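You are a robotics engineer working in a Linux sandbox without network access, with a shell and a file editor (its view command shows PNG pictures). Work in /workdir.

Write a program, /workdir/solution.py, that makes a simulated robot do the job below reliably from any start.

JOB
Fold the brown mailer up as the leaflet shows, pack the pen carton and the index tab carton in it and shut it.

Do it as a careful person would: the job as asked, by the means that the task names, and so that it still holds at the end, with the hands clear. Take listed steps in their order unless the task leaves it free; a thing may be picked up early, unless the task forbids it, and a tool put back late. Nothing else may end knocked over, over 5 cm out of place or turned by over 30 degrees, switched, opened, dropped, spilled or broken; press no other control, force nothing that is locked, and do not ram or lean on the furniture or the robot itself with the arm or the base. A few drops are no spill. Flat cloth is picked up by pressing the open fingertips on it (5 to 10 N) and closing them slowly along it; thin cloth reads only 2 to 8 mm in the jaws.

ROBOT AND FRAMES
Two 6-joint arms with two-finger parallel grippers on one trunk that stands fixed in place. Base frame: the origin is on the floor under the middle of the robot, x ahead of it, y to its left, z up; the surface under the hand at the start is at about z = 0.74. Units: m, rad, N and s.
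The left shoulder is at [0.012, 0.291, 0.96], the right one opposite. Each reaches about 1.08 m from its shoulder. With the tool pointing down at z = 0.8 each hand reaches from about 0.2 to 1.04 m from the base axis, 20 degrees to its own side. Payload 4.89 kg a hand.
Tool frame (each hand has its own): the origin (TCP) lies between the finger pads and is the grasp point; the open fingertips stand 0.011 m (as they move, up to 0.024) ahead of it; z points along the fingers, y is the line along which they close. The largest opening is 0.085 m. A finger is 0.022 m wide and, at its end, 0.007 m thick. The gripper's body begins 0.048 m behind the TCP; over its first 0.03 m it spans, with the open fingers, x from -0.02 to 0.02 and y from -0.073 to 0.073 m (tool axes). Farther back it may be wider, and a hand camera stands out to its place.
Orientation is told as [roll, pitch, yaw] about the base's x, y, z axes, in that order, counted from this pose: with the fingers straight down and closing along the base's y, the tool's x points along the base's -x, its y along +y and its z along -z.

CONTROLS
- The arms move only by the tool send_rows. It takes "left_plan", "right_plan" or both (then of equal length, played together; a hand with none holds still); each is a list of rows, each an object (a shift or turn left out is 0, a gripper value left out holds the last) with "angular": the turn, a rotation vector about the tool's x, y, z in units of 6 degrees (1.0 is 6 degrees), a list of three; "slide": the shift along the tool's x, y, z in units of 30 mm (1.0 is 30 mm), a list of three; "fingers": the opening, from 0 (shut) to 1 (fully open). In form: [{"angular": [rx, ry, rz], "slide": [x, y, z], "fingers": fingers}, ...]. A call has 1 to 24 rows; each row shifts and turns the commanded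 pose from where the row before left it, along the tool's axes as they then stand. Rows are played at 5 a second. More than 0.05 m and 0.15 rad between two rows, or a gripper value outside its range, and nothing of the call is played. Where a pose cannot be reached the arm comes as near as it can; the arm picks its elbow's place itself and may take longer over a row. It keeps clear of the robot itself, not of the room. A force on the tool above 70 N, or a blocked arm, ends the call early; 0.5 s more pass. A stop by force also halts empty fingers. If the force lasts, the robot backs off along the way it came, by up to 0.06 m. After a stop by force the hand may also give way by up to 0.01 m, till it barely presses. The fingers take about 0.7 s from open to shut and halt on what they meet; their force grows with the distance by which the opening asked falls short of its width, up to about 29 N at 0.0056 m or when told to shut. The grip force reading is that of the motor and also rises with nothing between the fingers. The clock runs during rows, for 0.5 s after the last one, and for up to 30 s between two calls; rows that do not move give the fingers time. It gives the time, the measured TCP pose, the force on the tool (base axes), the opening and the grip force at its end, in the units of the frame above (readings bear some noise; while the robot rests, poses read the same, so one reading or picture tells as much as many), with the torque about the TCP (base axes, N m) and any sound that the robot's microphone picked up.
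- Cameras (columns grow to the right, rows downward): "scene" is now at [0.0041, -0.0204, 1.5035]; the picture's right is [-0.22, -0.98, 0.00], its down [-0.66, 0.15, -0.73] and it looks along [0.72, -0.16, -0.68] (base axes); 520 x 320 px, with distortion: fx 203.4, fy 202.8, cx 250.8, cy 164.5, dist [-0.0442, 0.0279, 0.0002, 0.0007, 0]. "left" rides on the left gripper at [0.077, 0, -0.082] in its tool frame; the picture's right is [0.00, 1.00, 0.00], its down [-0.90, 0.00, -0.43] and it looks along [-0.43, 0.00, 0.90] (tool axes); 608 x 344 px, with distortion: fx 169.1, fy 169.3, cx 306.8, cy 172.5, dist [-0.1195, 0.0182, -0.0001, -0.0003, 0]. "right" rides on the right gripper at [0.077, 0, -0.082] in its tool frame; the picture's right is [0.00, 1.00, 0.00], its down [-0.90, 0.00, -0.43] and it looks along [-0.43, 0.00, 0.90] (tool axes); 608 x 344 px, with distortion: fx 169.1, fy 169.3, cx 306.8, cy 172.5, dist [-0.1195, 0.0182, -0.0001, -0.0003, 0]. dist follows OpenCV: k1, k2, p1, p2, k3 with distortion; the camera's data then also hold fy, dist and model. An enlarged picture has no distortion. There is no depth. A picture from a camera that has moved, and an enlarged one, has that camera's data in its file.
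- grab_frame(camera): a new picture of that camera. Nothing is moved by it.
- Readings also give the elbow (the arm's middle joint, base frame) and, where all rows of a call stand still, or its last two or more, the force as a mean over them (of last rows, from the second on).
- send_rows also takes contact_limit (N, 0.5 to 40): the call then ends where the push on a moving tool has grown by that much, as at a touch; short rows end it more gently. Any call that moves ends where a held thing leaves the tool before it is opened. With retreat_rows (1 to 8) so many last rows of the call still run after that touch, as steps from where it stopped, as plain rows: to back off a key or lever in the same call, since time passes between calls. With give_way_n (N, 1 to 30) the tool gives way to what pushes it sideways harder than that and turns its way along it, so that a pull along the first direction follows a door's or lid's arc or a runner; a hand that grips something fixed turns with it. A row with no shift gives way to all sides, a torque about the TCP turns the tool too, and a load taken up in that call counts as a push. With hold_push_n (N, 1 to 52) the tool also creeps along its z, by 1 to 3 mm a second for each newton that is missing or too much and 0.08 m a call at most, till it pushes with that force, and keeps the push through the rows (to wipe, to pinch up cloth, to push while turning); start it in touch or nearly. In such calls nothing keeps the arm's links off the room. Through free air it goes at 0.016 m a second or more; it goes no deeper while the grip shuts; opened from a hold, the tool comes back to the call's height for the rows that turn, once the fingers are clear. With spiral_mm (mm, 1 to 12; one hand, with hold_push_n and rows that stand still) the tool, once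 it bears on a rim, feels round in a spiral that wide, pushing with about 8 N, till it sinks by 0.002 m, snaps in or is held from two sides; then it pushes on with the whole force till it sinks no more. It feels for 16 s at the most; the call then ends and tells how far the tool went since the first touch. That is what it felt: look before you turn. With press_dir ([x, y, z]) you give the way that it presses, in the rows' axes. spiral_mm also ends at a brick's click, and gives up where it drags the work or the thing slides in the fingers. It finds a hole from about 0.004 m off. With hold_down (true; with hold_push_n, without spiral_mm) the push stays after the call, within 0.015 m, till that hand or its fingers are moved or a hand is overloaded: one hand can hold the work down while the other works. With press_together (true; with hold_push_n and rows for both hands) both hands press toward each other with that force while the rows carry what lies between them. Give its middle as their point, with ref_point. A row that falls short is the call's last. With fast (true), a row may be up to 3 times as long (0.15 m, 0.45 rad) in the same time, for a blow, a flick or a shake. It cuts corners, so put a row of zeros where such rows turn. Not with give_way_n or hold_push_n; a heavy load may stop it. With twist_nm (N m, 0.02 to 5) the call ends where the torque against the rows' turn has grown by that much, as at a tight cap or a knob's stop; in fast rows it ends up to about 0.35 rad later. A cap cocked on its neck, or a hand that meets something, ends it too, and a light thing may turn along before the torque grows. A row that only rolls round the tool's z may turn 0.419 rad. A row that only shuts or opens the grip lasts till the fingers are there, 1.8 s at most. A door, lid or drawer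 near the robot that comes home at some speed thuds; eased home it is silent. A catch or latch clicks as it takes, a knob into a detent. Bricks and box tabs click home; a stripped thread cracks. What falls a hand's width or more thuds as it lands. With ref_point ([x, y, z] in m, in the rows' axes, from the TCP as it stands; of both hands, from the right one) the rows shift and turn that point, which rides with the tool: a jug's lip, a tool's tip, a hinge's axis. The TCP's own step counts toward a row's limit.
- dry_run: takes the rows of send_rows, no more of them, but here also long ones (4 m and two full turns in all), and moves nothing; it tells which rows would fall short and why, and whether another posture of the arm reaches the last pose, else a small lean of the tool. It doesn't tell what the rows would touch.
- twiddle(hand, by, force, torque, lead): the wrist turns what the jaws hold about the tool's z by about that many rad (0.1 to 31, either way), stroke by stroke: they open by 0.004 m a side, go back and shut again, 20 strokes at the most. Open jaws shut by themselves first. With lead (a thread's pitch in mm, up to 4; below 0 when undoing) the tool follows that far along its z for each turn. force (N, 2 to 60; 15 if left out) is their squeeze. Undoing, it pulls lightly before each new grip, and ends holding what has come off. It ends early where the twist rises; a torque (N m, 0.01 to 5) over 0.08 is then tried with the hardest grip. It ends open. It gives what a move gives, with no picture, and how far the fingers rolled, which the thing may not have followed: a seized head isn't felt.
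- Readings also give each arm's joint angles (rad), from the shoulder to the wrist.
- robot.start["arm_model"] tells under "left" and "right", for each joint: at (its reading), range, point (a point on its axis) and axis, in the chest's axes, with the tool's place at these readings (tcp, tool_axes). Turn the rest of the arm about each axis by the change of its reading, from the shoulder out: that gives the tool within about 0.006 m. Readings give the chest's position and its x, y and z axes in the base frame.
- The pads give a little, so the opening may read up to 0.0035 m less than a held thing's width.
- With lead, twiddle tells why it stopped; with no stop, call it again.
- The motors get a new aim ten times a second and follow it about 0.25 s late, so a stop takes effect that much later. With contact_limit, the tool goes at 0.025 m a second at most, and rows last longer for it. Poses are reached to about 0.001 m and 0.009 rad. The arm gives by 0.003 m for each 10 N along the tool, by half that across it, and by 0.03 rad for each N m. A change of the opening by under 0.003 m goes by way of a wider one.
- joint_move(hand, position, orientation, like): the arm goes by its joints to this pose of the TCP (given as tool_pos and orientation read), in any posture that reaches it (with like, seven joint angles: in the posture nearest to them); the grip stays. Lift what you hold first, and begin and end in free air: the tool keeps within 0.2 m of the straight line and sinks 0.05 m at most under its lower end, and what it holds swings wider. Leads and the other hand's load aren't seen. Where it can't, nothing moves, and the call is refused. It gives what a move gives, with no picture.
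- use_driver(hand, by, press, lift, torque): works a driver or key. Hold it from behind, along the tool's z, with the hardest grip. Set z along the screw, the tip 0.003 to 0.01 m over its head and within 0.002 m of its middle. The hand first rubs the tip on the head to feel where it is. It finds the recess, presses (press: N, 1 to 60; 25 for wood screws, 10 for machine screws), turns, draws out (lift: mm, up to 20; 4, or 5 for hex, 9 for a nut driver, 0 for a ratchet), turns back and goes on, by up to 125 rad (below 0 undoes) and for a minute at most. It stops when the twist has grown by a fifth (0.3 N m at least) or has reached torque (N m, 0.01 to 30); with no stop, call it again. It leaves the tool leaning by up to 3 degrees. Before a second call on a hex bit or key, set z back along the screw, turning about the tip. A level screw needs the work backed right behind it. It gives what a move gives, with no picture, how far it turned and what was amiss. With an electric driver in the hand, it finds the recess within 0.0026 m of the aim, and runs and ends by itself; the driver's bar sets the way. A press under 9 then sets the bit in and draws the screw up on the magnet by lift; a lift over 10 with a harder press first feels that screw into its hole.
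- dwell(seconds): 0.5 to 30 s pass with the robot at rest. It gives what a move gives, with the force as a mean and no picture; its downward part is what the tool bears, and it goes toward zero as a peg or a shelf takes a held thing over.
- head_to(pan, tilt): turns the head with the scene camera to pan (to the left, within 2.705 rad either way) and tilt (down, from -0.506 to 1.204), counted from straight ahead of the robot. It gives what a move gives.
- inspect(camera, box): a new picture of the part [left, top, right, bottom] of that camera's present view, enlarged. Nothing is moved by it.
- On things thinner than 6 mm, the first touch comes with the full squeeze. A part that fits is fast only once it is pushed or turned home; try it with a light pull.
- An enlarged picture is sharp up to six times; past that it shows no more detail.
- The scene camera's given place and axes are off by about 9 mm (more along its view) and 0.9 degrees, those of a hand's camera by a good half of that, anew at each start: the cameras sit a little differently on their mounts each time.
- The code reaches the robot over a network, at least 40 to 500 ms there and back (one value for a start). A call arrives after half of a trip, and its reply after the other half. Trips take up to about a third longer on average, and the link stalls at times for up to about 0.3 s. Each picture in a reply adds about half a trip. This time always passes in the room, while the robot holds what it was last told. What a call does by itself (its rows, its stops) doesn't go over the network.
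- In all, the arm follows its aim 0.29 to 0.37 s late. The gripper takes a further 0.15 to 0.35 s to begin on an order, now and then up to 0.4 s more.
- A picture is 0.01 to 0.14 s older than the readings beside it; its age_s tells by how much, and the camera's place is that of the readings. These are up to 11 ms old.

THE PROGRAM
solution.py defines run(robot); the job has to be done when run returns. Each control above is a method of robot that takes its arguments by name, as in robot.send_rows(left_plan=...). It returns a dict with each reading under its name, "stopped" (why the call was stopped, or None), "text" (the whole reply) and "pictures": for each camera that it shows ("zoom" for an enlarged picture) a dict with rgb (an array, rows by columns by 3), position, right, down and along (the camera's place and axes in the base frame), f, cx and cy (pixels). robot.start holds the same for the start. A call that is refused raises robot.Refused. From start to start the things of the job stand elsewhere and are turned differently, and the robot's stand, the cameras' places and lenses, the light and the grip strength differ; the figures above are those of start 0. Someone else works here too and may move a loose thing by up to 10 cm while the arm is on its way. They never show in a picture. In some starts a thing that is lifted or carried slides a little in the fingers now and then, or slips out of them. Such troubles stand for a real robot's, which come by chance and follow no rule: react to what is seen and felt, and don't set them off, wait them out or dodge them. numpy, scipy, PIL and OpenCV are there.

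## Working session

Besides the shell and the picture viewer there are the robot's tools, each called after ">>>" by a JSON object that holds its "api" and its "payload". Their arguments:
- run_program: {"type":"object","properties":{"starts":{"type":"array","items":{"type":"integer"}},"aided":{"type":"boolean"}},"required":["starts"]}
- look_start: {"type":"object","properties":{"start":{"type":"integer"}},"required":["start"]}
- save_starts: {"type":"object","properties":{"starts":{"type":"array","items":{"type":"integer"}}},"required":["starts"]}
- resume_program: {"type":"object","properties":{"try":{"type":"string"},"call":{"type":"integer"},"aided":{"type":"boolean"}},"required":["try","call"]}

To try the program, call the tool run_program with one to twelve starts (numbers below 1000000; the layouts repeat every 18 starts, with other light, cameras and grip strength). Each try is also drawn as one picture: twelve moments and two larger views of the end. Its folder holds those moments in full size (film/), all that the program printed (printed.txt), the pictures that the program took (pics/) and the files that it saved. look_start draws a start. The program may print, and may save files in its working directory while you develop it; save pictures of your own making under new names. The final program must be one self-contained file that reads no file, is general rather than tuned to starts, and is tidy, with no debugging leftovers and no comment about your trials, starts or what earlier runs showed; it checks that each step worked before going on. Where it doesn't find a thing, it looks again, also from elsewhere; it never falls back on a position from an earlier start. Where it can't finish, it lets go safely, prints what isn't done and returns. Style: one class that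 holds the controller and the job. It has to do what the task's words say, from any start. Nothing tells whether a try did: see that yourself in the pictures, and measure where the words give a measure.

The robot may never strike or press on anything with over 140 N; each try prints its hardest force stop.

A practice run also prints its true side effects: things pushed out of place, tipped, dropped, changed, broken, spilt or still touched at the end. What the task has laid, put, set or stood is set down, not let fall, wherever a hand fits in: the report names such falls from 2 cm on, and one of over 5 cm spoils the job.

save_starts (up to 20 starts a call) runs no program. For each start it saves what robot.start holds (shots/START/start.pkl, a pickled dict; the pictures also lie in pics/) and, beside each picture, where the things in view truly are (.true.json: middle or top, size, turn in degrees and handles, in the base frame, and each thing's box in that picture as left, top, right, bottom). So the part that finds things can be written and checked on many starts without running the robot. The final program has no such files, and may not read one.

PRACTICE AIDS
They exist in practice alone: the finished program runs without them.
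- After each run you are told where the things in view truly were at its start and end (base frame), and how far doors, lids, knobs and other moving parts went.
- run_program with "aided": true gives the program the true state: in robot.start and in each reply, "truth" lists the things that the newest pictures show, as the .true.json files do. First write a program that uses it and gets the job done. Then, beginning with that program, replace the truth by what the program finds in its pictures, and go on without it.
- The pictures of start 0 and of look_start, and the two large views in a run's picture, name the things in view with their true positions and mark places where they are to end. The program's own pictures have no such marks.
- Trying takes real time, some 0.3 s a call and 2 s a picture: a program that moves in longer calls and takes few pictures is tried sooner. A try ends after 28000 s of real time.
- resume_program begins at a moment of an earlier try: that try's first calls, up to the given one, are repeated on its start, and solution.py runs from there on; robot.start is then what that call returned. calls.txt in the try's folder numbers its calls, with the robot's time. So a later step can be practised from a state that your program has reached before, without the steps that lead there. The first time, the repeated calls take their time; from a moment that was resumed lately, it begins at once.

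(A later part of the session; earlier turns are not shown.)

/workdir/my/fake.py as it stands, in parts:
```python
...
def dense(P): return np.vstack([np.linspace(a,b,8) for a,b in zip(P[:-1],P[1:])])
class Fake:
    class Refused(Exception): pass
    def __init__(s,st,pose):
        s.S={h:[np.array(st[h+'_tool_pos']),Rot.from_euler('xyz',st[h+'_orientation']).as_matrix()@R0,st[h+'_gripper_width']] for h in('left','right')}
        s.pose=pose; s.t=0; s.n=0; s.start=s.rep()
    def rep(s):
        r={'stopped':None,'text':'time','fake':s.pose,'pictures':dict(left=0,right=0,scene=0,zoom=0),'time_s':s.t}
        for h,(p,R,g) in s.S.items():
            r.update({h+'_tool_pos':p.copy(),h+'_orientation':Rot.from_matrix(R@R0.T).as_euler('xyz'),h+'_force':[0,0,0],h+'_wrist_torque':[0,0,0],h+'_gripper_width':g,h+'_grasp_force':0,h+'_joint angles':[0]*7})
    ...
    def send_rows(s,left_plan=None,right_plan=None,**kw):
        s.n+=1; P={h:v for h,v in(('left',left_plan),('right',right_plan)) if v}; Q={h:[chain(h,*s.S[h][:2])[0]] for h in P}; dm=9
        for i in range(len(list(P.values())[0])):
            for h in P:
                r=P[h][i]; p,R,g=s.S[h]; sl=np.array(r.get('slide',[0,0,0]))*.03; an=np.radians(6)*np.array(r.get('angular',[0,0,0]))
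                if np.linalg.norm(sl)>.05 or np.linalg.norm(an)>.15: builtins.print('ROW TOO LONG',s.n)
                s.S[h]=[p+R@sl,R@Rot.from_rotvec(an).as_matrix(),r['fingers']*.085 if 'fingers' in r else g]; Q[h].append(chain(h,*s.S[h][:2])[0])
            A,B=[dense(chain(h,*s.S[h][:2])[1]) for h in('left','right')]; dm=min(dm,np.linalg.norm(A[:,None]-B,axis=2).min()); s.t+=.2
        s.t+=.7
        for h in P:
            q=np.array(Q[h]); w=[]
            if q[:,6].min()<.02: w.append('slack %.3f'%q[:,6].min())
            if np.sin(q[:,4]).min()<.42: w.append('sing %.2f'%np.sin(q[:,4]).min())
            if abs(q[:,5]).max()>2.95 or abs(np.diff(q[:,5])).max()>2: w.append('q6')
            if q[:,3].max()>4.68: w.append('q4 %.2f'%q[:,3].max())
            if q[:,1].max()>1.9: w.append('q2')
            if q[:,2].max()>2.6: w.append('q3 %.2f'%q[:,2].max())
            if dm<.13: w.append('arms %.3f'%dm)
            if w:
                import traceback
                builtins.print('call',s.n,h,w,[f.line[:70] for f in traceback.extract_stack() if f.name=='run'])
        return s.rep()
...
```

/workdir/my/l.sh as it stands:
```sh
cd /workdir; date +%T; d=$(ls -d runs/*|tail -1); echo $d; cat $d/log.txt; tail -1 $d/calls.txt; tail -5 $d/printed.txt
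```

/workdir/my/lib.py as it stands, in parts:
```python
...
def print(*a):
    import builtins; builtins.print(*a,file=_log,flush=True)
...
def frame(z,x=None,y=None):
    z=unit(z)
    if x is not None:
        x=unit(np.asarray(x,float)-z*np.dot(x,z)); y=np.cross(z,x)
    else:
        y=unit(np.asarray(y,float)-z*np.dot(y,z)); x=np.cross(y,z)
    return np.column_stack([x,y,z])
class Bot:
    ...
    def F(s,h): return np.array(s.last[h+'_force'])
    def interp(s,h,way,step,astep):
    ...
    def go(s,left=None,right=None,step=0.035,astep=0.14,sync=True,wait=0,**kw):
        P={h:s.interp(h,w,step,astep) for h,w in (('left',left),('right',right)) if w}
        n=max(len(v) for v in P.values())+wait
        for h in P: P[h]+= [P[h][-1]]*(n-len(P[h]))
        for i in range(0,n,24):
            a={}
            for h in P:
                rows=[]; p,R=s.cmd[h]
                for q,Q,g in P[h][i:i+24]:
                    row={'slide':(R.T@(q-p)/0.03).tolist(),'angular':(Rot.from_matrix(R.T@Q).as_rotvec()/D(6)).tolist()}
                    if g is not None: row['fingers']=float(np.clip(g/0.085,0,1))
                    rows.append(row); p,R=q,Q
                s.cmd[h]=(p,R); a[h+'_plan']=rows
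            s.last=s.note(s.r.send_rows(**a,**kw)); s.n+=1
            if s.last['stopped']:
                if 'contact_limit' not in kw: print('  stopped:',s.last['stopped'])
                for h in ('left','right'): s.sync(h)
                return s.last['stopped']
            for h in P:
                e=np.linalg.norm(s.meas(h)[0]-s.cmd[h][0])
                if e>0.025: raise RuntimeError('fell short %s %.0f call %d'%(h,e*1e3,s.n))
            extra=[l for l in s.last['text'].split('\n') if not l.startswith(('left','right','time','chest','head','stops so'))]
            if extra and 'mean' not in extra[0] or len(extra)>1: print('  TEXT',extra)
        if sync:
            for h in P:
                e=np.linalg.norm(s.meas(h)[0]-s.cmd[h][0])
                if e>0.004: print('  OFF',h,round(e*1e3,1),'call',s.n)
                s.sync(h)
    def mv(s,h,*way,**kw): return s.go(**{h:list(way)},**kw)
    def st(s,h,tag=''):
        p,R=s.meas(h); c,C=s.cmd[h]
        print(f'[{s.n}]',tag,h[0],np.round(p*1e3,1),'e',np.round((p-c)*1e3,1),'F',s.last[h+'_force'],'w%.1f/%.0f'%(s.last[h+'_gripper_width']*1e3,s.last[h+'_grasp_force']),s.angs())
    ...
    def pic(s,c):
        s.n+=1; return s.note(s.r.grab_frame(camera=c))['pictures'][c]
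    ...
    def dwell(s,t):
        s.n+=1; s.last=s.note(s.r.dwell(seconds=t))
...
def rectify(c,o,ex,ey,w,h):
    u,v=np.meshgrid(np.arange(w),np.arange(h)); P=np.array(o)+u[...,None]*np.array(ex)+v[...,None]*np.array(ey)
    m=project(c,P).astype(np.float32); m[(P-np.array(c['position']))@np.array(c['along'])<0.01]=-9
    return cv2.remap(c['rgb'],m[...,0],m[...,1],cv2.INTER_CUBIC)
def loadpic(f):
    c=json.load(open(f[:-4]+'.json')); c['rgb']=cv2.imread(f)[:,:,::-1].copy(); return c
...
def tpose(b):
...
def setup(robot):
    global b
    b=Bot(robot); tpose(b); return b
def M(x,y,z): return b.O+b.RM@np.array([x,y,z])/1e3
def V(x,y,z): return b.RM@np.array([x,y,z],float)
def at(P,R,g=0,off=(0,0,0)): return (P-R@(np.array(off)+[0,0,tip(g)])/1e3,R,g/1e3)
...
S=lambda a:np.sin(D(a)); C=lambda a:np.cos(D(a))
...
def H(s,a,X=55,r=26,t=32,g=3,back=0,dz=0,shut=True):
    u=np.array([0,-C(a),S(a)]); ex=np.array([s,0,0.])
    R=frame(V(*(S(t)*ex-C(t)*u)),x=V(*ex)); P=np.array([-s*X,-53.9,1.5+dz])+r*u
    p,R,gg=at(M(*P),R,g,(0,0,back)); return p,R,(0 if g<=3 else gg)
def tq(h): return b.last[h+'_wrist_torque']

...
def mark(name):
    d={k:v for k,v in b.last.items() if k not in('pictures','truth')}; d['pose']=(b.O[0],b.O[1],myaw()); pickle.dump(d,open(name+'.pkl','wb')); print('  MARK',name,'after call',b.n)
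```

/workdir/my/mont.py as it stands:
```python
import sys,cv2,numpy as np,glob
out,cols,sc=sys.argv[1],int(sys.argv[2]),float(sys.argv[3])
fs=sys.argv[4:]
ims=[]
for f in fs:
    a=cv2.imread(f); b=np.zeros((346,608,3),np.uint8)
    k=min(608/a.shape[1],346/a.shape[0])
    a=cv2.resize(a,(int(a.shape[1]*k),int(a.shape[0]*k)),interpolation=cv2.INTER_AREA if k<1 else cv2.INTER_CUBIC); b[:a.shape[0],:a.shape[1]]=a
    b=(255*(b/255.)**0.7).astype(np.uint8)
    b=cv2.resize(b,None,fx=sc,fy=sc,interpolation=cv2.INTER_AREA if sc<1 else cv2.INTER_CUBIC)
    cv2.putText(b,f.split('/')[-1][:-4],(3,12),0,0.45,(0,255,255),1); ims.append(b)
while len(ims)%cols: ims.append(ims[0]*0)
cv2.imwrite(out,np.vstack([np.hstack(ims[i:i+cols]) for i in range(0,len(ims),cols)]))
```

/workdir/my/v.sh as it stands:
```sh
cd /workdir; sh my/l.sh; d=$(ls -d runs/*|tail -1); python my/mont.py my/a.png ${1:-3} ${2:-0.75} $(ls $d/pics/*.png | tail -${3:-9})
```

View /workdir/my/a.png

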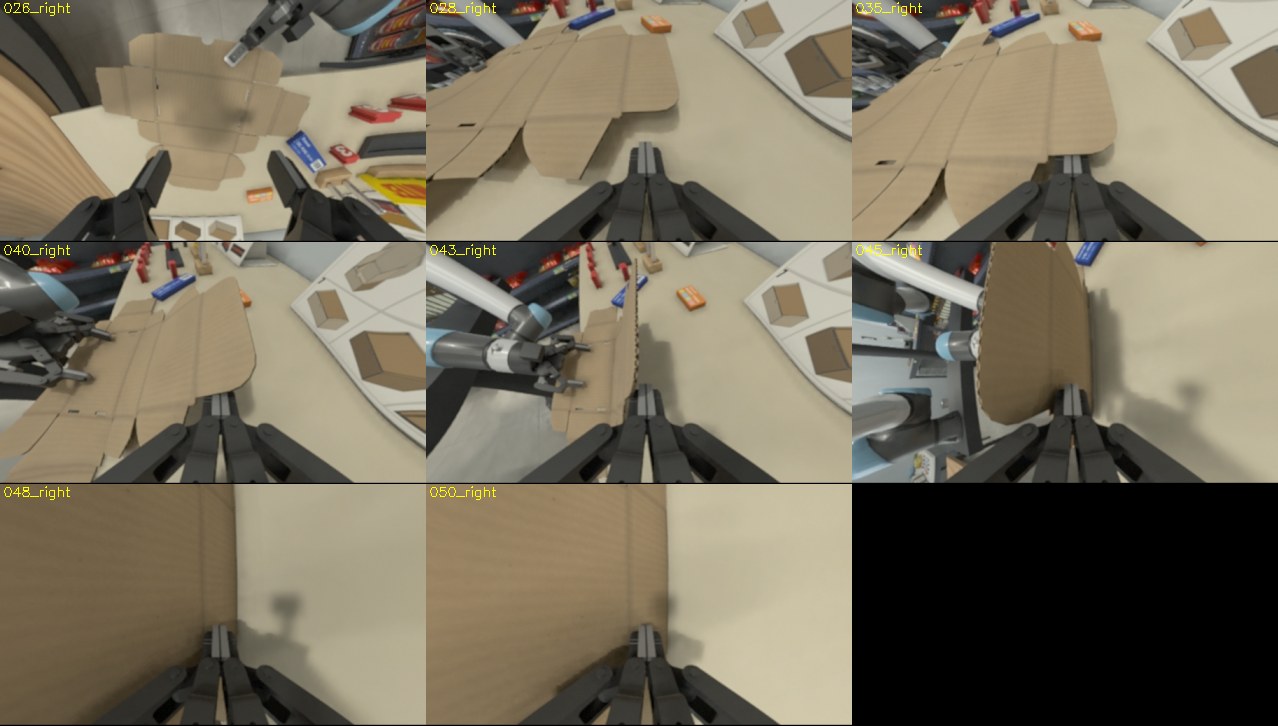

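```bash
cd /workdir; cat >> my/lib.py <<'E'
def RW(s,tilt,lean=0): return frame(V(-s*S(tilt)*C(lean),S(lean),-C(tilt)*C(lean)),x=V(0,-1,0))
def earpose(s,sy,wall,al,r=30,v=17,extra=0,up=0):
    hh=1.5+4.6*S(max(al,0))+11*abs(C(al))+extra
    X=90+r*C(al)+hh*S(al); n=r*S(al)-hh*C(al)
    return at(M(s*X,sy*(53.9+v*C(wall)-n*S(wall)),1.5+v*S(wall)+n*C(wall)+up),RW(s,45,(6*np.clip(al/90,0,1) if sy>0 else 0)))
E
cat > my/e8.py <<'E'
EDGE=0.68
def run(robot):
    b=setup(robot); h='left'
    HH=lambda a,**k:H(1,a,X=40,t=36,**k)
    r=b.cmd['right'][0]; l=b.cmd['left'][0]
    b.mv('right',(r+V(0,.045,0.005),),(r+V(.14,.06,.04),))
    b.go(left=[(l+V(0,0,.02),),(l+V(-.04,-.13,.04),),HH(0,g=36,back=60)],right=[at(M(190,90,70),RW(1,45))]); b.pic('right'); tpose(b); b.st(h)
    b.mv(h,HH(0,g=36,back=1),step=0.02); b.mv(h,HH(0),wait=4,sync=False)
    b.mv(h,*[HH(a) for a in range(10,121,10)],sync=False); b.dwell(5); b.st(h); print(tq(h))
    b.mv(h,*[HH(a) for a in (110,100,90)],sync=False); b.st(h); print(tq(h)); b.pic(h); mark('held')
    h='right'
    for sy,w in ((1,80),(-1,90)):
        b.mv(h,earpose(1,sy,w,0,r=75,extra=8),earpose(1,sy,w,0,r=36,extra=8))
        for A in ((0,15,30,45,60,75,90),(105,120,135,150,155)):
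            b.mv(h,*[earpose(1,sy,w,a) for a in A],sync=False); b.pic('left'); b.st(h,A[-1])
        b.dwell(3)
        b.mv(h,*[earpose(1,sy,w,a) for a in (135,115,95,75)],at(M(170,sy*15,30),RW(1,45))); b.pic('left'); b.st(h)
    b.dwell(5); b.st(h); b.pic(h); mark('ears')
E
cat my/lib.py my/e8.py > solution.py; python my/fake.py runs/017*/bw.pkl
```

```text
call 6 left ['slack -0.024'] ['b.mv(h,*[HH(a) for a in range(10,121,10)],sync=False); b.dwell(5); b.s']
call 8 left ['slack -0.024'] ['b.mv(h,*[HH(a) for a in (110,100,90)],sync=False); b.st(h); print(tq(h']
fake ok: calls 27 time 47
```

>>> {"api": "resume_program", "payload": {"try": "017_start5", "call": 40, "aided": true}}

```text
start 5: the program ran to its end; ended at 147 s after 27 calls; force stops 0; side effects: order box front is still touched; picture: runs/018_start5/film.png
truly, at the start (base frame, m): brown mailer middle [0.814, -0.382, 0.741], turned -82.0 degrees; pen carton middle [0.851, -0.066, 0.749], turned 43.0 degrees; brown mailer inside top [0.818, -0.382, 0.743], turned -82.0 degrees; index tab carton middle [1.039, -0.155, 0.749], turned -86.0 degrees; figure six block middle [0.78, 0.082, 0.765], turned -93.0 degrees; figure two block middle [0.77, 0.172, 0.765], turned -84.0 degrees; figure three block middle [0.89, 0.057, 0.765], turned -85.0 degrees; word block middle [0.77, 0.282, 0.765], turned -92.0 degrees; brown mailer left inner wall middle [0.787, -0.193, 0.741], turned to 0.0 degrees (shut 90.0, open 0.0); brown mailer right front ear middle [0.747, -0.506, 0.741], turned to -0.0 degrees (shut 90.0, open 0.0); brown mailer front wall middle [0.73, -0.394, 0.741], turned to 0.0 degrees (shut 90.0, open 0.0); brown mailer left wall top middle [0.792, -0.226,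 0.741], turned to 0.0 degrees (shut 90.0, open 0.0); grooved post middle [1.0, 0.049, 0.798], turned -180.0 degrees; grooved post middle [1.0, 0.101, 0.798], turned -180.0 degrees; sign foot middle [0.9, 0.28, 0.771], turned -90.0 degrees; brown mailer left front ear middle [0.715, -0.281, 0.741], turned to -0.0 degrees (shut 90.0, open 0.0)
truly, at the end (base frame, m): brown mailer middle [0.72, -0.28, 0.742], turned -105.0 degrees; pen carton middle [0.888, -0.033, 0.749], turned 39.0 degrees; brown mailer inside top [0.724, -0.281, 0.744], turned -105.0 degrees; index tab carton middle [1.039, -0.155, 0.749], turned -86.0 degrees; brown mailer right inner wall middle [0.669, -0.464, 0.742], turned to 0.0 degrees (shut 90.0, open 0.0); brown mailer front wall middle [0.666, -0.265, 0.773], turned to 84.0 degrees (shut 90.0, open 0.0); brown mailer right wall top middle [0.678, -0.432, 0.742], turned to 0.0 degrees (shut 90.0, open 0.0); brown mailer left front ear middle [0.696, -0.155, 0.772], turned to 0.5 degrees (shut 90.0, open 0.0); brown mailer right outer wall middle [0.687, -0.399, 0.742], turned to 0.0 degrees (shut 90.0, open 0.0); brown mailer right front ear middle [0.664, -0.36, 0.774], turned to 85.0 degrees (shut 90.0, open 0.0); brown mailer left outer wall middle [0.753, -0.16, 0.742], turned to 0.2 degrees (shut 90.0, open 0.0); brown mailer right back ear middle [0.734, -0.381, 0.776], turned to 81.5 degrees (shut 90.0, open 0.0); brown mailer back wall middle [0.781, -0.297, 0.771], turned to 73.0 degrees (shut 90.0, open 0.0); brown mailer left back ear middle [0.812, -0.187, 0.769], turned to -1.3 degrees (shut 90.0, open 0.0); brown mailer right lid wing middle [0.778, -0.404, 0.85], turned to 0.6 degrees (shut 90.0, open 0.0); brown mailer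 left inner wall middle [0.771, -0.096, 0.743], turned to 0.1 degrees (shut 90.0, open 0.0)
truly, parts that move: brown mailer left inner wall turns from 90 (shut) to 0 (open) degrees: 0 at the start, 0 to 0.1 on the way, 0.1 at the end; brown mailer right front ear turns from 90 (shut) to 0 (open) degrees: -0 at the start, -0 to 147.2 on the way, 85 at the end; brown mailer front wall turns from 90 (shut) to 0 (open) degrees: 0 at the start, -3.3 to 114.2 on the way, 84 at the end; brown mailer left wall top turns from 90 (shut) to 0 (open) degrees: 0 at the start, 0 to 0.1 on the way, 0.1 at the end; brown mailer left front ear turns from 90 (shut) to 0 (open) degrees: -0 at the start, -0 to 0.5 on the way, 0.5 at the end; brown mailer left outer wall turns from 90 (shut) to 0 (open) degrees: -0 at the start, -0.6 to 0.2 on the way, 0.2 at the end; brown mailer left back ear turns from 90 (shut) to 0 (open) degrees: 0.5 at the start, -2.4 to 0.5 on the way, -1.3 at the end; brown mailer back wall turns from 90 (shut) to 0 (open) degrees: -0 at the start, -0.3 to 135.7 on the way, 73 at the end
```

```bash
sh /workdir/my/v.sh 3 0.7 9
```

```text
13:37:28
runs/018_start5
  pose [ 721. -281.  740.] -105.7 tilt 0
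  OFF left 7.0 call 2
  pose [ 721.  -280.9  740. ] -105.6 tilt 0
[3]  l [ 603.1 -155.7  734.5] e [0. 0. 0.] F [-0.2, -0.2, 0.1] w36.1/0 bw=79
[7]  l [ 701.9 -218.1  782.7] e [-3.6  2.3  1.9] F [-0.3, -0.6, 1.4] w2.8/31 fw=114 bw=74
[0.03, -0.14, -0.02]
[8]  l [ 679.1 -211.5  787. ] e [-4.6  2.8  0.1] F [0.5, -0.1, 0.4] w2.8/31 fw=84 bw=73
[0.03, -0.05, -0.03]
  MARK held after call 9
[12] 90 r [ 713.7 -395.5  781. ] e [-0.7  0.7  0.8] F [0.9, -0.7, -0.9] w0.0/29 fw=84 rbe=88 bw=84
[14] 155 r [ 725.8 -370.9  779.5] e [-1.   0.1  0.2] F [-1.0, -1.9, 0.9] w0.0/29 fw=84 rbe=142 bw=75
[17]  r [ 684.3 -463.8  787. ] e [0. 0. 0.] F [0.1, -0.6, 0.1] w0.0/29 fw=84 rbe=82 bw=73
[20] 90 r [ 667.5 -383.3  776.4] e [ 0.  -0.1  1.1] F [-0.6, -0.9, 0.2] w0.0/29 fw=84 rbe=82 bw=73 rfe=86
[22] 155 r [ 670.3 -355.2  776.7] e [0.3 0.  1.4] F [0.9, -0.8, 0.4] w0.0/29 fw=84 rbe=82 bw=73 rfe=147
[25]  r [ 654.9 -457.   787.2] e [0. 0. 0.] F [-0.1, -0.8, -0.5] w0.0/29 fw=84 rbe=82 bw=73 rfe=85
[26]  r [ 655.  -457.1  787.3] e [ 0.1 -0.1  0.1] F [0.1, 0.7, 0.3] w0.0/29 fw=84 rbe=82 bw=73 rfe=85
  MARK ears after call 27
67 146.5 s grab_frame
```

View /workdir/my/a.png

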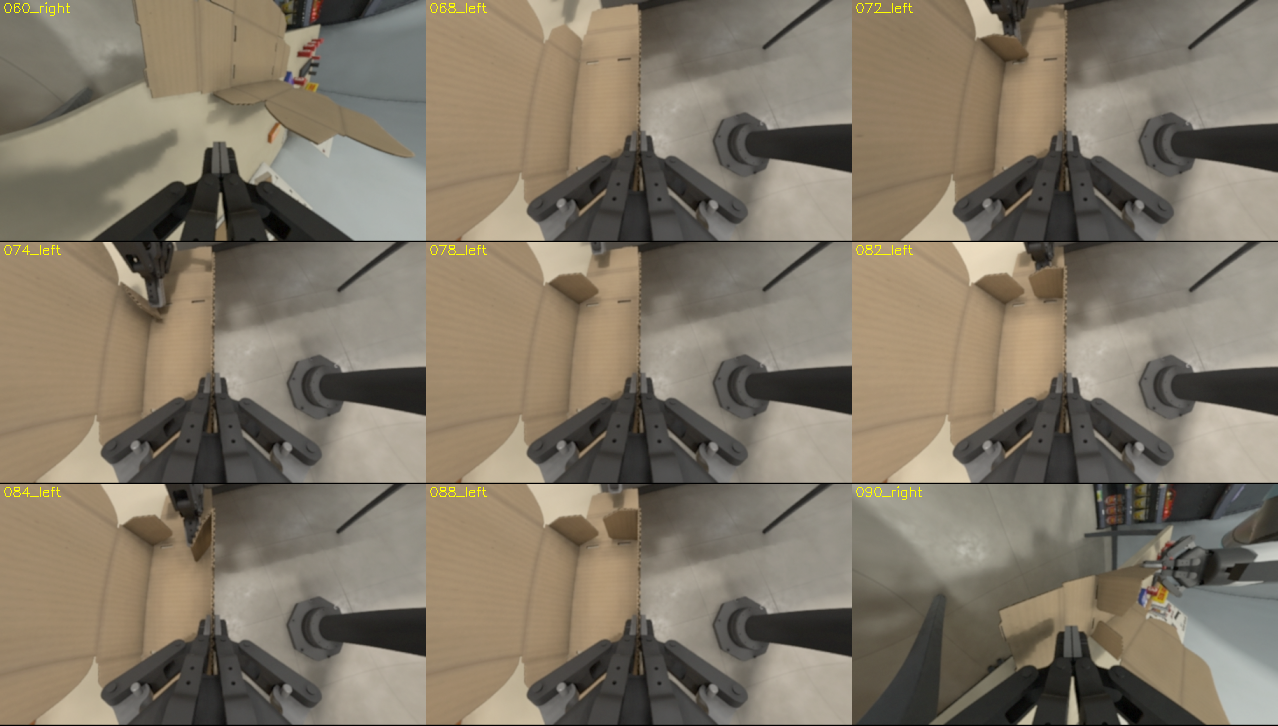

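```bash
cd /workdir; cat > my/e9.py <<'E'
def run(robot):
    b=setup(robot); h='right'; s=1
    HH=lambda a,**k:H(1,a,X=40,t=36,**k)
    g=36
    def P(X,z,t,Y=0,g=g): return at(M(s*X,Y,z),RW(s,t),g,(0,-s*g/2,0))
    print(V(1,0,0)@RW(1,0))
    b.mv(h,P(240,-25,60,40),P(245,-25,-14,54)); b.mv(h,P(212,-25,-12,54),step=0.02)
    def up(a): return P(93+112*C(a)+9*S(a),1.5+112*S(a)-9*C(a),np.interp(a,[20,90],[54,35]),np.interp(a,[30,70],[-25,0]))
    def over(a): r=np.interp(a,[0,90],[48,32]); return P(91-r*S(a)+8*C(a),62.7+r*C(a)+1.5*S(a),np.interp(a,[0,90],[35,25]))
    for A in ((0,10,20,30,40),(50,60,70,80,90)):
        b.mv(h,*[up(a) for a in A],sync=False); b.pic('left'); b.st(h,A[-1])
    for A in ((15,30,45),(60,75,90)):
        b.mv(h,*[over(a) for a in A],sync=False,step=0.01); b.pic('left'); b.st(h,A[-1])
    for X,z,t in ((60,45,18),(60,26,8)):
        b.mv(h,P(X,z,t),sync=False,step=0.007); b.pic('left'); b.st(h,z); print(b.last['left_force'])
    b.mv(h,P(72,28,4),sync=False,step=0.007); b.st(h); mark('straddle')
    b.mv(h,(None,None,0.008),wait=4,sync=False); b.pic('left'); b.st(h); print(b.last['text'][-200:])
    b.mv(h,(None,None,0.036),wait=4,sync=False); b.pic('left'); b.pic(h); b.st(h)
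E
cat my/lib.py my/e9.py > solution.py; python my/fake.py runs/018*/ears.pkl
```

```text
fake ok: calls 20 time 20
```

>>> {"api": "resume_program", "payload": {"try": "018_start5", "call": 67, "aided": true}}

```text
start 5: the program ran to its end; ended at 175 s after 20 calls; force stops 1, the hardest at 80 N; side effects: order box front is still touched; picture: runs/019_start5/film.png
truly, at the start (base frame, m): brown mailer middle [0.814, -0.382, 0.741], turned -82.0 degrees; pen carton middle [0.851, -0.066, 0.749], turned 43.0 degrees; brown mailer inside top [0.818, -0.382, 0.743], turned -82.0 degrees; index tab carton middle [1.039, -0.155, 0.749], turned -86.0 degrees; figure six block middle [0.78, 0.082, 0.765], turned -93.0 degrees; figure two block middle [0.77, 0.172, 0.765], turned -84.0 degrees; figure three block middle [0.89, 0.057, 0.765], turned -85.0 degrees; word block middle [0.77, 0.282, 0.765], turned -92.0 degrees; brown mailer left inner wall middle [0.787, -0.193, 0.741], turned to 0.0 degrees (shut 90.0, open 0.0); brown mailer right front ear middle [0.747, -0.506, 0.741], turned to -0.0 degrees (shut 90.0, open 0.0); brown mailer front wall middle [0.73, -0.394, 0.741], turned to 0.0 degrees (shut 90.0, open 0.0); brown mailer left wall top middle [0.792, -0.226, 0.741], turned to 0.0 degrees (shut 90.0, open 0.0); grooved post middle [1.0, 0.049, 0.798], turned -180.0 degrees; grooved post middle [1.0, 0.101, 0.798], turned -180.0 degrees; sign foot middle [0.9, 0.28, 0.771], turned -90.0 degrees; brown mailer left front ear middle [0.715, -0.281, 0.741], turned to -0.0 degrees (shut 90.0, open 0.0)
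truly, at the end (base frame, m): brown mailer middle [0.721, -0.279, 0.742], turned -105.0 degrees; pen carton middle [0.888, -0.033, 0.749], turned 39.0 degrees; brown mailer inside top [0.725, -0.28, 0.744], turned -105.0 degrees; index tab carton middle [1.039, -0.155, 0.749], turned -86.0 degrees; brown mailer right front ear middle [0.665, -0.359, 0.773], turned to 84.8 degrees (shut 90.0, open 0.0); brown mailer front wall middle [0.666, -0.264, 0.772], turned to 84.4 degrees (shut 90.0, open 0.0); brown mailer right back ear middle [0.737, -0.38, 0.777], turned to 81.3 degrees (shut 90.0, open 0.0); brown mailer left front ear middle [0.696, -0.155, 0.772], turned to 0.5 degrees (shut 90.0, open 0.0); brown mailer right outer wall middle [0.689, -0.399, 0.742], turned to 0.5 degrees (shut 90.0, open 0.0); brown mailer back wall middle [0.783, -0.296, 0.771], turned to 70.3 degrees (shut 90.0, open 0.0); brown mailer left outer wall middle [0.754, -0.159, 0.743], turned to 0.1 degrees (shut 90.0, open 0.0); brown mailer right wall top middle [0.68, -0.431, 0.742], turned to 0.0 degrees (shut 90.0, open 0.0); brown mailer left wall top middle [0.763, -0.127, 0.743], turned to 0.1 degrees (shut 90.0, open 0.0); brown mailer lid middle [0.811, -0.304, 0.849], turned to -0.3 degrees (shut 90.0, open 0.0); brown mailer right lid wing middle [0.783, -0.405, 0.848], turned to 0.6 degrees (shut 90.0, open 0.0); brown mailer left back ear middle [0.813, -0.186, 0.77], turned to -1.2 degrees (shut 90.0, open 0.0)
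truly, parts that move: brown mailer left inner wall turns from 90 (shut) to 0 (open) degrees: 0 at the start, 0 to 0.1 on the way, 0.1 at the end; brown mailer right front ear turns from 90 (shut) to 0 (open) degrees: -0 at the start, -0 to 147.2 on the way, 84.8 at the end; brown mailer front wall turns from 90 (shut) to 0 (open) degrees: 0 at the start, 0 to 114.2 on the way, 84.4 at the end; brown mailer left wall top turns from 90 (shut) to 0 (open) degrees: 0 at the start, 0 to 0.1 on the way, 0.1 at the end; brown mailer left front ear turns from 90 (shut) to 0 (open) degrees: -0 at the start, -0 to 0.5 on the way, 0.5 at the end; brown mailer right back ear turns from 90 (shut) to 0 (open) degrees: -1.3 at the start, -1.3 to 141.6 on the way, 81.3 at the end; brown mailer back wall turns from 90 (shut) to 0 (open) degrees: 105.4 at the start, 70.3 to 105.4 on the way, 70.3 at the end; brown mailer right lid wing turns from 90 (shut) to 0 (open) degrees: 0.2 at the start, 0.2 to 0.6 on the way, 0.6 at the end
```

```bash
sh /workdir/my/v.sh 3 0.7 9
```

```text
13:40:38
runs/019_start5
  pose [ 720.2 -279.8  740. ] -105.3 tilt 1
[-0. -1.  0.]
  stopped: stopped in row 8 (right hand): the force on the tool passed its limit at 80 N (the readings are from after the stop); the commanded pose is now the measured one
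  OFF right 11.8 call 2
[4] 40 r [ 653.4 -449.3  821.6] e [  1.3   8.6 -13.6] F [-0.2, 0.1, -0.3] w36.0/0 fw=84 rfe=85 rbe=81 bw=70
[6] 90 r [ 696.7 -368.4  866. ] e [  2.9   8.2 -16.5] F [-0.1, 0.4, 0.4] w36.0/0 fw=84 rfe=85 rbe=81 bw=70
[8] 45 r [ 707.6 -334.4  843. ] e [  4.3   7.3 -17.8] F [-0.3, 0.6, -0.1] w36.0/0 fw=84 rfe=85 rbe=81 bw=70
[10] 90 r [ 709.8 -323.   814.6] e [  3.4   7.3 -17.8] F [-0.5, -0.5, 0.9] w36.0/0 fw=84 rfe=85 rbe=81 bw=70
[12] 45 r [ 710.4 -320.8  794.5] e [  3.4   7.2 -17.7] F [0.2, 0.1, -0.6] w36.0/0 fw=84 rfe=85 rbe=81 bw=70
[0.5, 0.0, -0.2]
[14] 26 r [ 711.2 -318.   773. ] e [  2.9   5.5 -18.1] F [0.0, 0.2, 0.6] w36.0/0 fw=84 rfe=85 rbe=81 bw=70
[0.3, -0.3, 0.7]
[15]  r [ 708.3 -326.9  774.5] e [  2.8   6.6 -17.5] F [0.5, 0.5, -0.6] w36.0/0 fw=84 rfe=85 rbe=81 bw=70
  MARK straddle after call 15
[17]  r [ 708.3 -327.   774.4] e [  2.8   6.5 -17.6] F [0.5, -0.3, 0.7] w7.9/0 fw=84 rfe=85 rbe=81 bw=70
he tool's z of: [2.793, -3.142]
chest position: [0.0002, 0.0, 0.96]
chest axes: [[1.0, 0.0, 0.0], [0.0, 1.0, 0.0], [0.0, 0.0, 1.0]]
head pan, tilt: [-0.204, 0.686]
stops so far: 1, the hardest at 80 N
[20]  r [ 708.3 -327.   774.4] e [  2.8   6.5 -17.6] F [-0.4, -0.4, -0.9] w36.1/0 fw=84 rfe=85 rbe=81 bw=70
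87 175.1 s grab_frame
```

View /workdir/my/a.png

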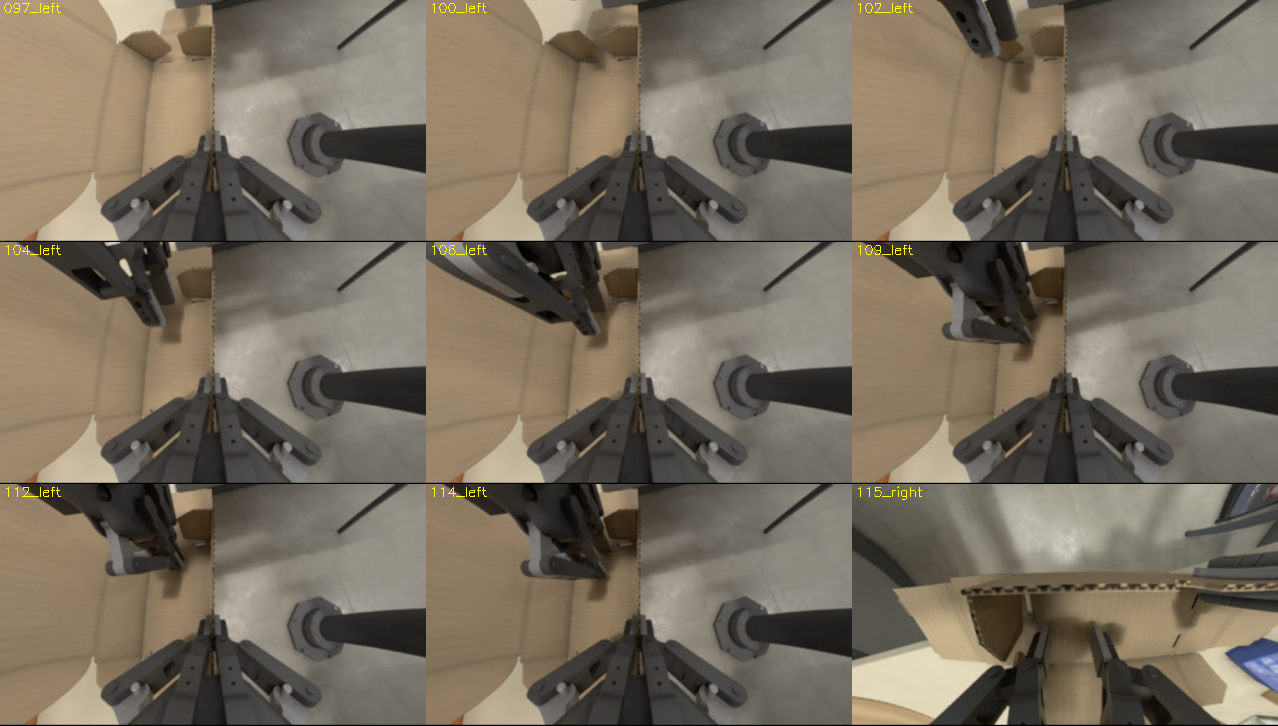

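```bash
cd /workdir; ls runs/019*/film; tail -22 runs/019*/calls.txt | head -4; python my/mont.py my/a.png 2 1 $(ls runs/019*/film/*.png | sed -n '2,5p')
```

```text
00_86s.png
01_94s.png
02_104s.png
03_110s.png
04_117s.png
05_124s.png
06_131s.png
07_140s.png
08_149s.png
09_157s.png
10_167s.png
11_175s.png
66 146.1 s dwell
67 146.5 s grab_frame
68 149.0 s send_rows
69 151.3 s send_rows
```

View /workdir/my/a.png

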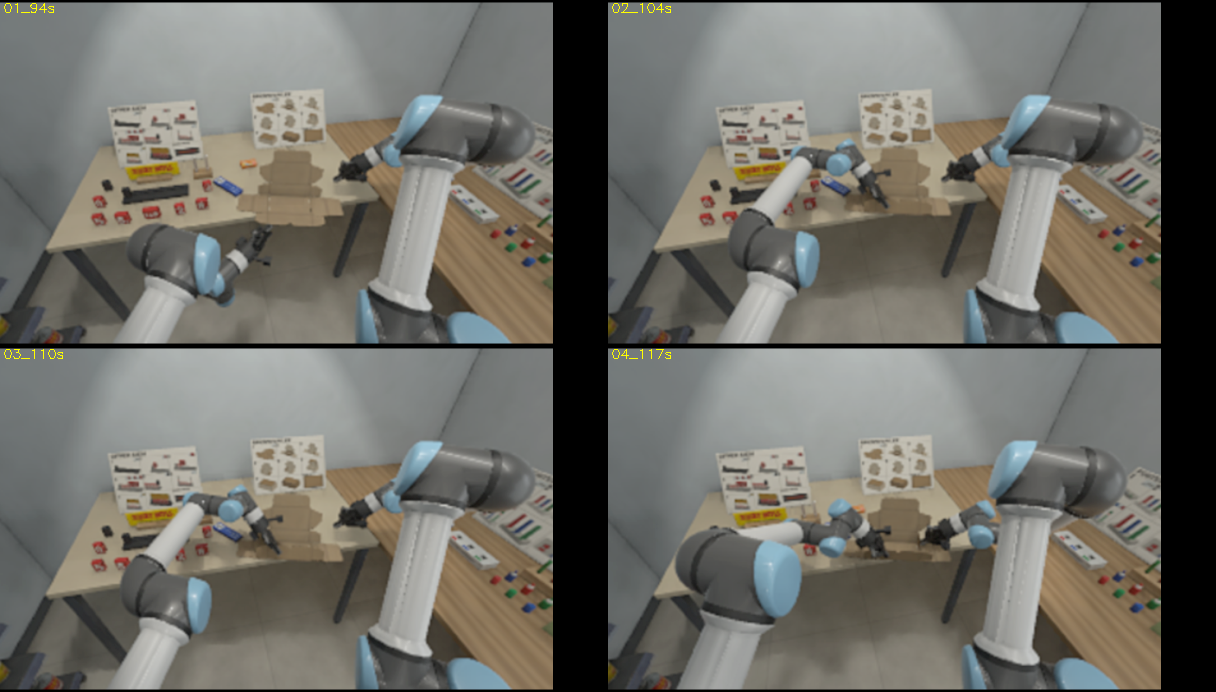

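```bash
cd /workdir/my; python - <<'E'
from lib import *
import glob
fs=['../shots/5/pics/000_scene.png','../shots/5/pics/000_right.png',glob.glob('../runs/015*/pics/019_right.png')[0]]
o=[]
for f in fs:
    c=loadpic(f); print(c['position']); im=rectify(c,[1.2,-0.4,0.74],[0,-.0015,0],[-.0015,0,0],330,600).copy()
    for y in (-.5,-.6,-.7,-.8): u=int((-.4-y)/.0015); im[::6,u]=(255,0,0)
    o.append(im)
cv2.imwrite('a.png',np.hstack(o)[:,:,::-1])
E
python mont.py b.png 2 1 ../runs/019*/film/08*.png
```

```text
[0.0074, -0.0194, 1.5093]
[0.492, -0.4845, 1.1603]
[0.6496, -0.2353, 0.984]
```

View /workdir/my/a.png

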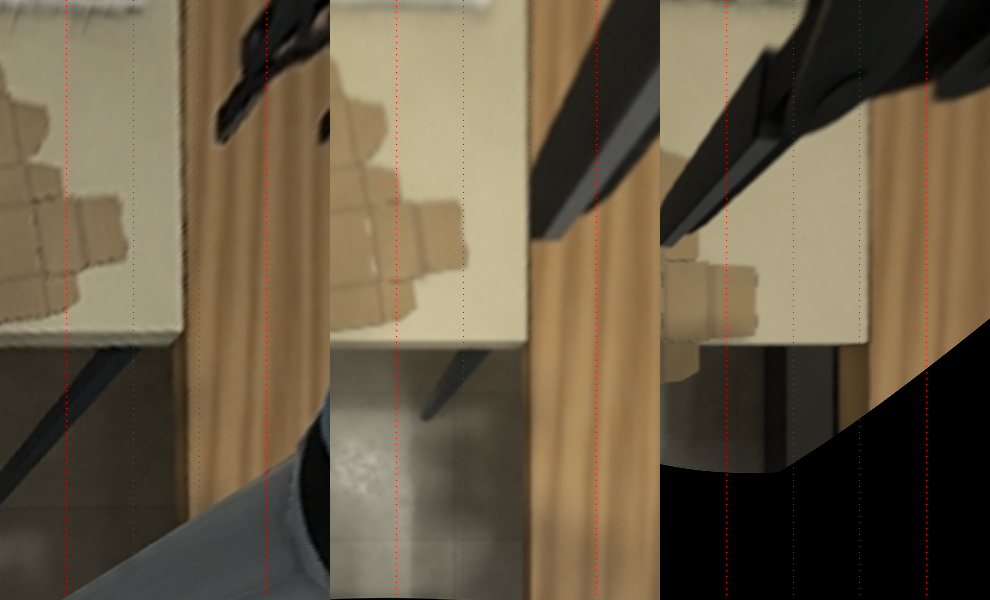

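```bash
cd /workdir; python - <<'E'
s=open('/workdir/my/fake.py').read()
s=s.replace("class Fake:","""def gpts(g):
    g*=1e3; t=23.8-57.2+np.sqrt(57.5**2-(g/2-5.7)**2); P=[]
    for x,y,z in ((11,g/2+6.5,0),(7,g/2+12.5,6.5),(13.5,g/2+32,49),(18,62+g*.13,90)): P+=[(a*x,c*y,t-z) for a in(1,-1) for c in(1,-1)]
    P+=[(95,c*25,t-103) for c in(1,-1)]+[(-55,c*20,t-112) for c in (1,-1)]
    return np.array(P)/1e3
EDGE=float(os.environ.get('EDGE',.68))
class Fake:""")
s=s.replace("dm=9\n","dm=9; low={h:9 for h in P}\n")
s=s.replace("            A,B=[dense","                G=s.S[h][0]+gpts(s.S[h][2])@s.S[h][1].T; low[h]=min(low[h],np.maximum(G[:,2]-.74,EDGE-G[:,0]).min())\n            A,B=[dense")
s=s.replace("            if dm<.13","            if low[h]<.004: w.append('table %.1f'%(low[h]*1e3))\n            if dm<.13")
open('/workdir/my/fake.py','w').write(s)
s=open('/workdir/my/e9.py').read()
s=s.replace("P(240,-25,60,40),P(245,-25,-14,54)); b.mv(h,P(212,-25,-12,54)","P(240,50,45,-25),P(242,-14,54,-25)); b.mv(h,P(212,-14,54,-25)").replace("(0,-s*g/2,0)","(0,s*g/2,0)").replace("    print(V(1,0,0)@RW(1,0))\n","")
open('/workdir/my/e9.py','w').write(s)
s=open('/workdir/my/lib.py').read()
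s=s.replace("if 'contact_limit' not in kw: print('  stopped:',s.last['stopped'])","if 'contact_limit' not in kw: raise RuntimeError(s.last['stopped'])")
open('/workdir/my/lib.py','w').write(s)
E
cat my/lib.py my/e9.py > solution.py; python my/fake.py runs/018*/ears.pkl
```

```text
fake ok: calls 20 time 17
```

>>> {"api": "resume_program", "payload": {"try": "018_start5", "call": 67, "aided": true}}

```text
start 5: the program ran to its end; ended at 181 s after 20 calls; force stops 0; side effects: order box front is still touched; order box right side is still touched; order box right roll is still touched; order box right inner is still touched; picture: runs/020_start5/film.png
truly, at the start (base frame, m): brown mailer middle [0.814, -0.382, 0.741], turned -82.0 degrees; pen carton middle [0.851, -0.066, 0.749], turned 43.0 degrees; brown mailer inside top [0.818, -0.382, 0.743], turned -82.0 degrees; index tab carton middle [1.039, -0.155, 0.749], turned -86.0 degrees; figure six block middle [0.78, 0.082, 0.765], turned -93.0 degrees; figure two block middle [0.77, 0.172, 0.765], turned -84.0 degrees; figure three block middle [0.89, 0.057, 0.765], turned -85.0 degrees; word block middle [0.77, 0.282, 0.765], turned -92.0 degrees; brown mailer left inner wall middle [0.787, -0.193, 0.741], turned to 0.0 degrees (shut 90.0, open 0.0); brown mailer right front ear middle [0.747, -0.506, 0.741], turned to -0.0 degrees (shut 90.0, open 0.0); brown mailer front wall middle [0.73, -0.394, 0.741], turned to 0.0 degrees (shut 90.0, open 0.0); brown mailer left wall top middle [0.792, -0.226, 0.741], turned to 0.0 degrees (shut 90.0, open 0.0); grooved post middle [1.0, 0.049, 0.798], turned -180.0 degrees; grooved post middle [1.0, 0.101, 0.798], turned -180.0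 degrees; sign foot middle [0.9, 0.28, 0.771], turned -90.0 degrees; brown mailer left front ear middle [0.715, -0.281, 0.741], turned to -0.0 degrees (shut 90.0, open 0.0)
truly, at the end (base frame, m): brown mailer middle [0.721, -0.28, 0.742], turned -105.0 degrees; pen carton middle [0.888, -0.032, 0.749], turned 39.0 degrees; brown mailer inside top [0.725, -0.281, 0.743], turned -105.0 degrees; index tab carton middle [1.039, -0.155, 0.749], turned -86.0 degrees; brown mailer right wall top middle [0.696, -0.37, 0.804], turned to 66.0 degrees (shut 90.0, open 0.0); brown mailer right outer wall middle [0.696, -0.371, 0.772], turned to 87.3 degrees (shut 90.0, open 0.0); brown mailer right inner wall middle [0.705, -0.338, 0.799], turned to 39.0 degrees (shut 90.0, open 0.0); brown mailer right front ear middle [0.665, -0.358, 0.773], turned to 89.0 degrees (shut 90.0, open 0.0); brown mailer front wall middle [0.666, -0.265, 0.772], turned to 84.6 degrees (shut 90.0, open 0.0); brown mailer left front ear middle [0.696, -0.155, 0.771], turned to 0.5 degrees (shut 90.0, open 0.0); brown mailer left outer wall middle [0.754, -0.16, 0.742], turned to 0.4 degrees (shut 90.0, open 0.0); brown mailer right lid wing middle [0.776, -0.403, 0.851], turned to 0.6 degrees (shut 90.0, open 0.0); brown mailer back wall middle [0.781, -0.296, 0.771], turned to 73.4 degrees (shut 90.0, open 0.0); brown mailer left wall top middle [0.762, -0.127, 0.743], turned to 0.1 degrees (shut 90.0, open 0.0); brown mailer lid middle [0.804, -0.303, 0.851], turned to 0.2 degrees (shut 90.0, open 0.0); brown mailer left back ear middle [0.811, -0.187, 0.77], turned to -1.2 degrees (shut 90.0, open 0.0)
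truly, parts that move: brown mailer left inner wall turns from 90 (shut) to 0 (open) degrees: 0 at the start, 0 to 0.1 on the way, 0.1 at the end; brown mailer right front ear turns from 90 (shut) to 0 (open) degrees: -0 at the start, -0 to 147.1 on the way, 89 at the end; brown mailer front wall turns from 90 (shut) to 0 (open) degrees: 0 at the start, 0 to 84.8 on the way, 84.6 at the end; brown mailer left wall top turns from 90 (shut) to 0 (open) degrees: 0 at the start, 0 to 0.1 on the way, 0.1 at the end; brown mailer left front ear turns from 90 (shut) to 0 (open) degrees: -0 at the start, -0 to 0.5 on the way, 0.5 at the end; brown mailer right inner wall turns from 90 (shut) to 0 (open) degrees: 0 at the start, 0 to 44.1 on the way, 39 at the end; brown mailer right wall top turns from 90 (shut) to 0 (open) degrees: 0 at the start, 0 to 66 on the way, 66 at the end; brown mailer right outer wall turns from 90 (shut) to 0 (open) degrees: 0 at the start, 0 to 93.9 on the way, 87.3 at the end
```

```bash
sh /workdir/my/v.sh 3 0.7 9
```

```text
13:43:25
runs/020_start5
  pose [ 720.2 -279.8  740. ] -105.3 tilt 1
[4] 40 r [ 645.8 -481.1  808.1] e [-0.  -0.2 -0.1] F [-0.6, -0.4, -1.4] w35.7/0 riw=6 fw=84 rwt=7 row=35 rfe=85 rbe=82 bw=73
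[6] 90 r [ 686.8 -404.6  861.7] e [ 0.8  0.4 -0.1] F [-0.2, -0.2, 0.6] w36.1/0 riw=5 fw=84 rwt=6 row=84 rfe=88 rbe=87 bw=73
[8] 45 r [ 696.3 -371.7  842.6] e [ 1.2  0.1 -0.2] F [-0.1, -0.7, 3.4] w36.1/1 riw=14 fw=84 rwt=32 row=90 rfe=90 rbe=92 bw=73
[10] 90 r [ 699.  -363.8  822. ] e [ 1.2 -2.1  4.8] F [-2.5, -7.6, 12.9] w39.2/7 riw=21 fw=84 rwt=59 row=94 rfe=146 rbe=106 bw=73
[12] 45 r [ 699.2 -363.8  816.2] e [ 1.2 -2.8 15.1] F [-7.8, -6.3, 34.0] w41.7/9 riw=40 fw=85 rwt=62 row=94 rfe=147 rbe=107 bw=74
[2.7, 4.3, -6.4]
[14] 26 r [ 702.1 -354.2  802.9] e [ 3.2  3.7 16.9] F [-0.8, 11.2, 30.4] w74.7/20 riw=44 fw=84 rwt=59 row=93 rfe=145 rbe=105 bw=74
[1.7, -1.0, -2.6]
[15]  r [ 697.7 -367.5  792.7] e [1.6 0.6 3.2] F [-0.6, 0.1, 9.7] w79.2/8 riw=42 fw=85 rwt=66 row=86 rfe=89 rbe=88 bw=73
  MARK straddle after call 15
[17]  r [ 697.6 -367.5  792.8] e [1.5 0.6 3.3] F [-0.8, 1.0, 9.2] w79.1/8 riw=42 fw=85 rwt=66 row=86 rfe=89 rbe=88 bw=73
allow a turn about the tool's z of: [2.793, -3.142]
chest position: [-0.0, 0.0001, 0.9599]
chest axes: [[1.0, 0.0, 0.0002], [0.0, 1.0, -0.0001], [-0.0002, 0.0001, 1.0]]
head pan, tilt: [-0.204, 0.686]
[20]  r [ 697.9 -367.1  796.1] e [1.8 1.  6.6] F [-0.8, 0.0, 9.3] w74.8/8 riw=39 fw=85 rwt=66 row=87 rfe=89 rbe=92 bw=73
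87 181.1 s grab_frame
```

View /workdir/my/a.png

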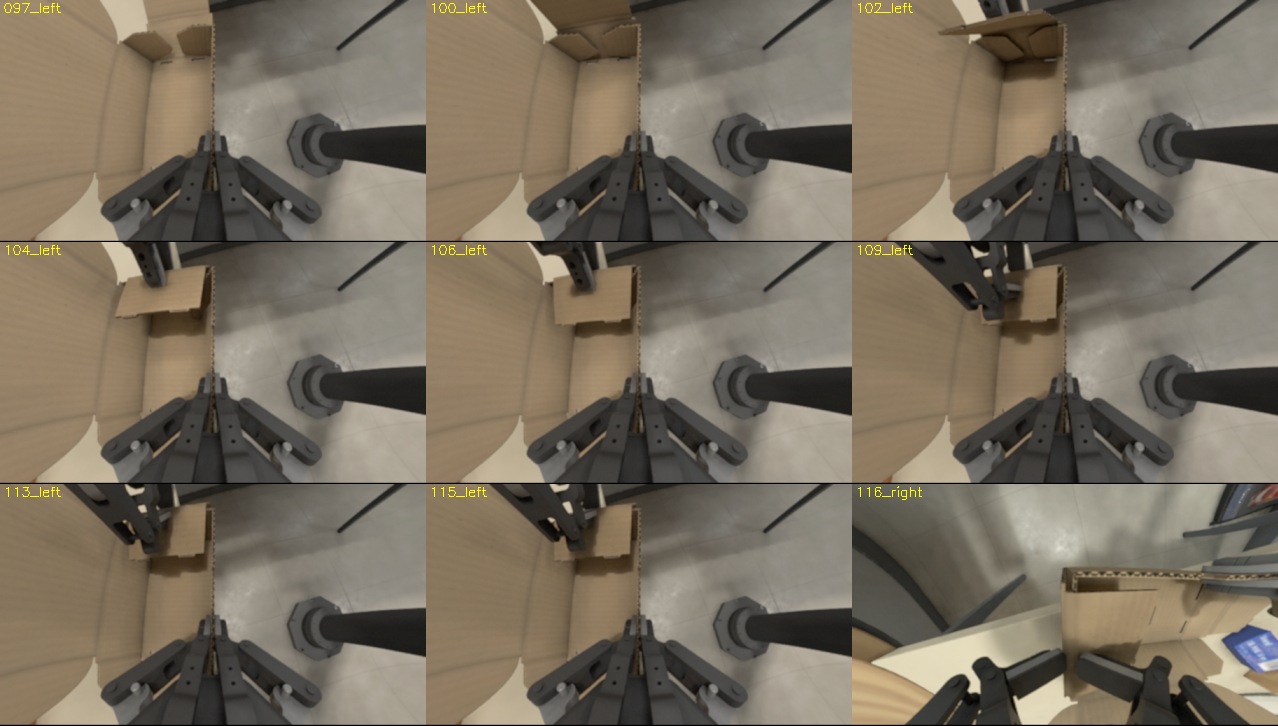

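```bash
cd /workdir; cat > my/e9.py <<'E'
def run(robot):
    b=setup(robot); h='right'; s=1
    g=44
    def P(X,z,t,Y=0,g=g): return at(M(s*X,Y,z),RW(s,t),g,(0,s*g/2,0))
    def over(a): r=np.interp(a,[0,90],[48,31]); return P(91-r*S(a)+8*C(a),64+r*C(a)+1.5*S(a),np.interp(a,[0,90],[35,25]))
    for A in ((0,15,30,45),(60,75,90)):
        b.mv(h,*[over(a) for a in A],sync=False,step=0.01); b.pic('left'); b.st(h,A[-1])
    for X,z,t in ((58,55,20),(57,45,15),(56,35,8),(56,26,4)):
        b.mv(h,P(X,z,t),sync=False,step=0.007); b.pic('left'); b.st(h,z); print(b.last['left_force'])
        if b.F(h)[2]>18: return
    b.mv(h,P(68,28,2),sync=False,step=0.007); b.st(h); mark('straddle')
    b.mv(h,(None,None,0.016),wait=4,sync=False); b.pic('left'); b.st(h); b.pic(h)
E
cat my/lib.py my/e9.py > solution.py; python my/fake.py runs/018*/ears.pkl
```

```text
fake ok: calls 16 time 13
```

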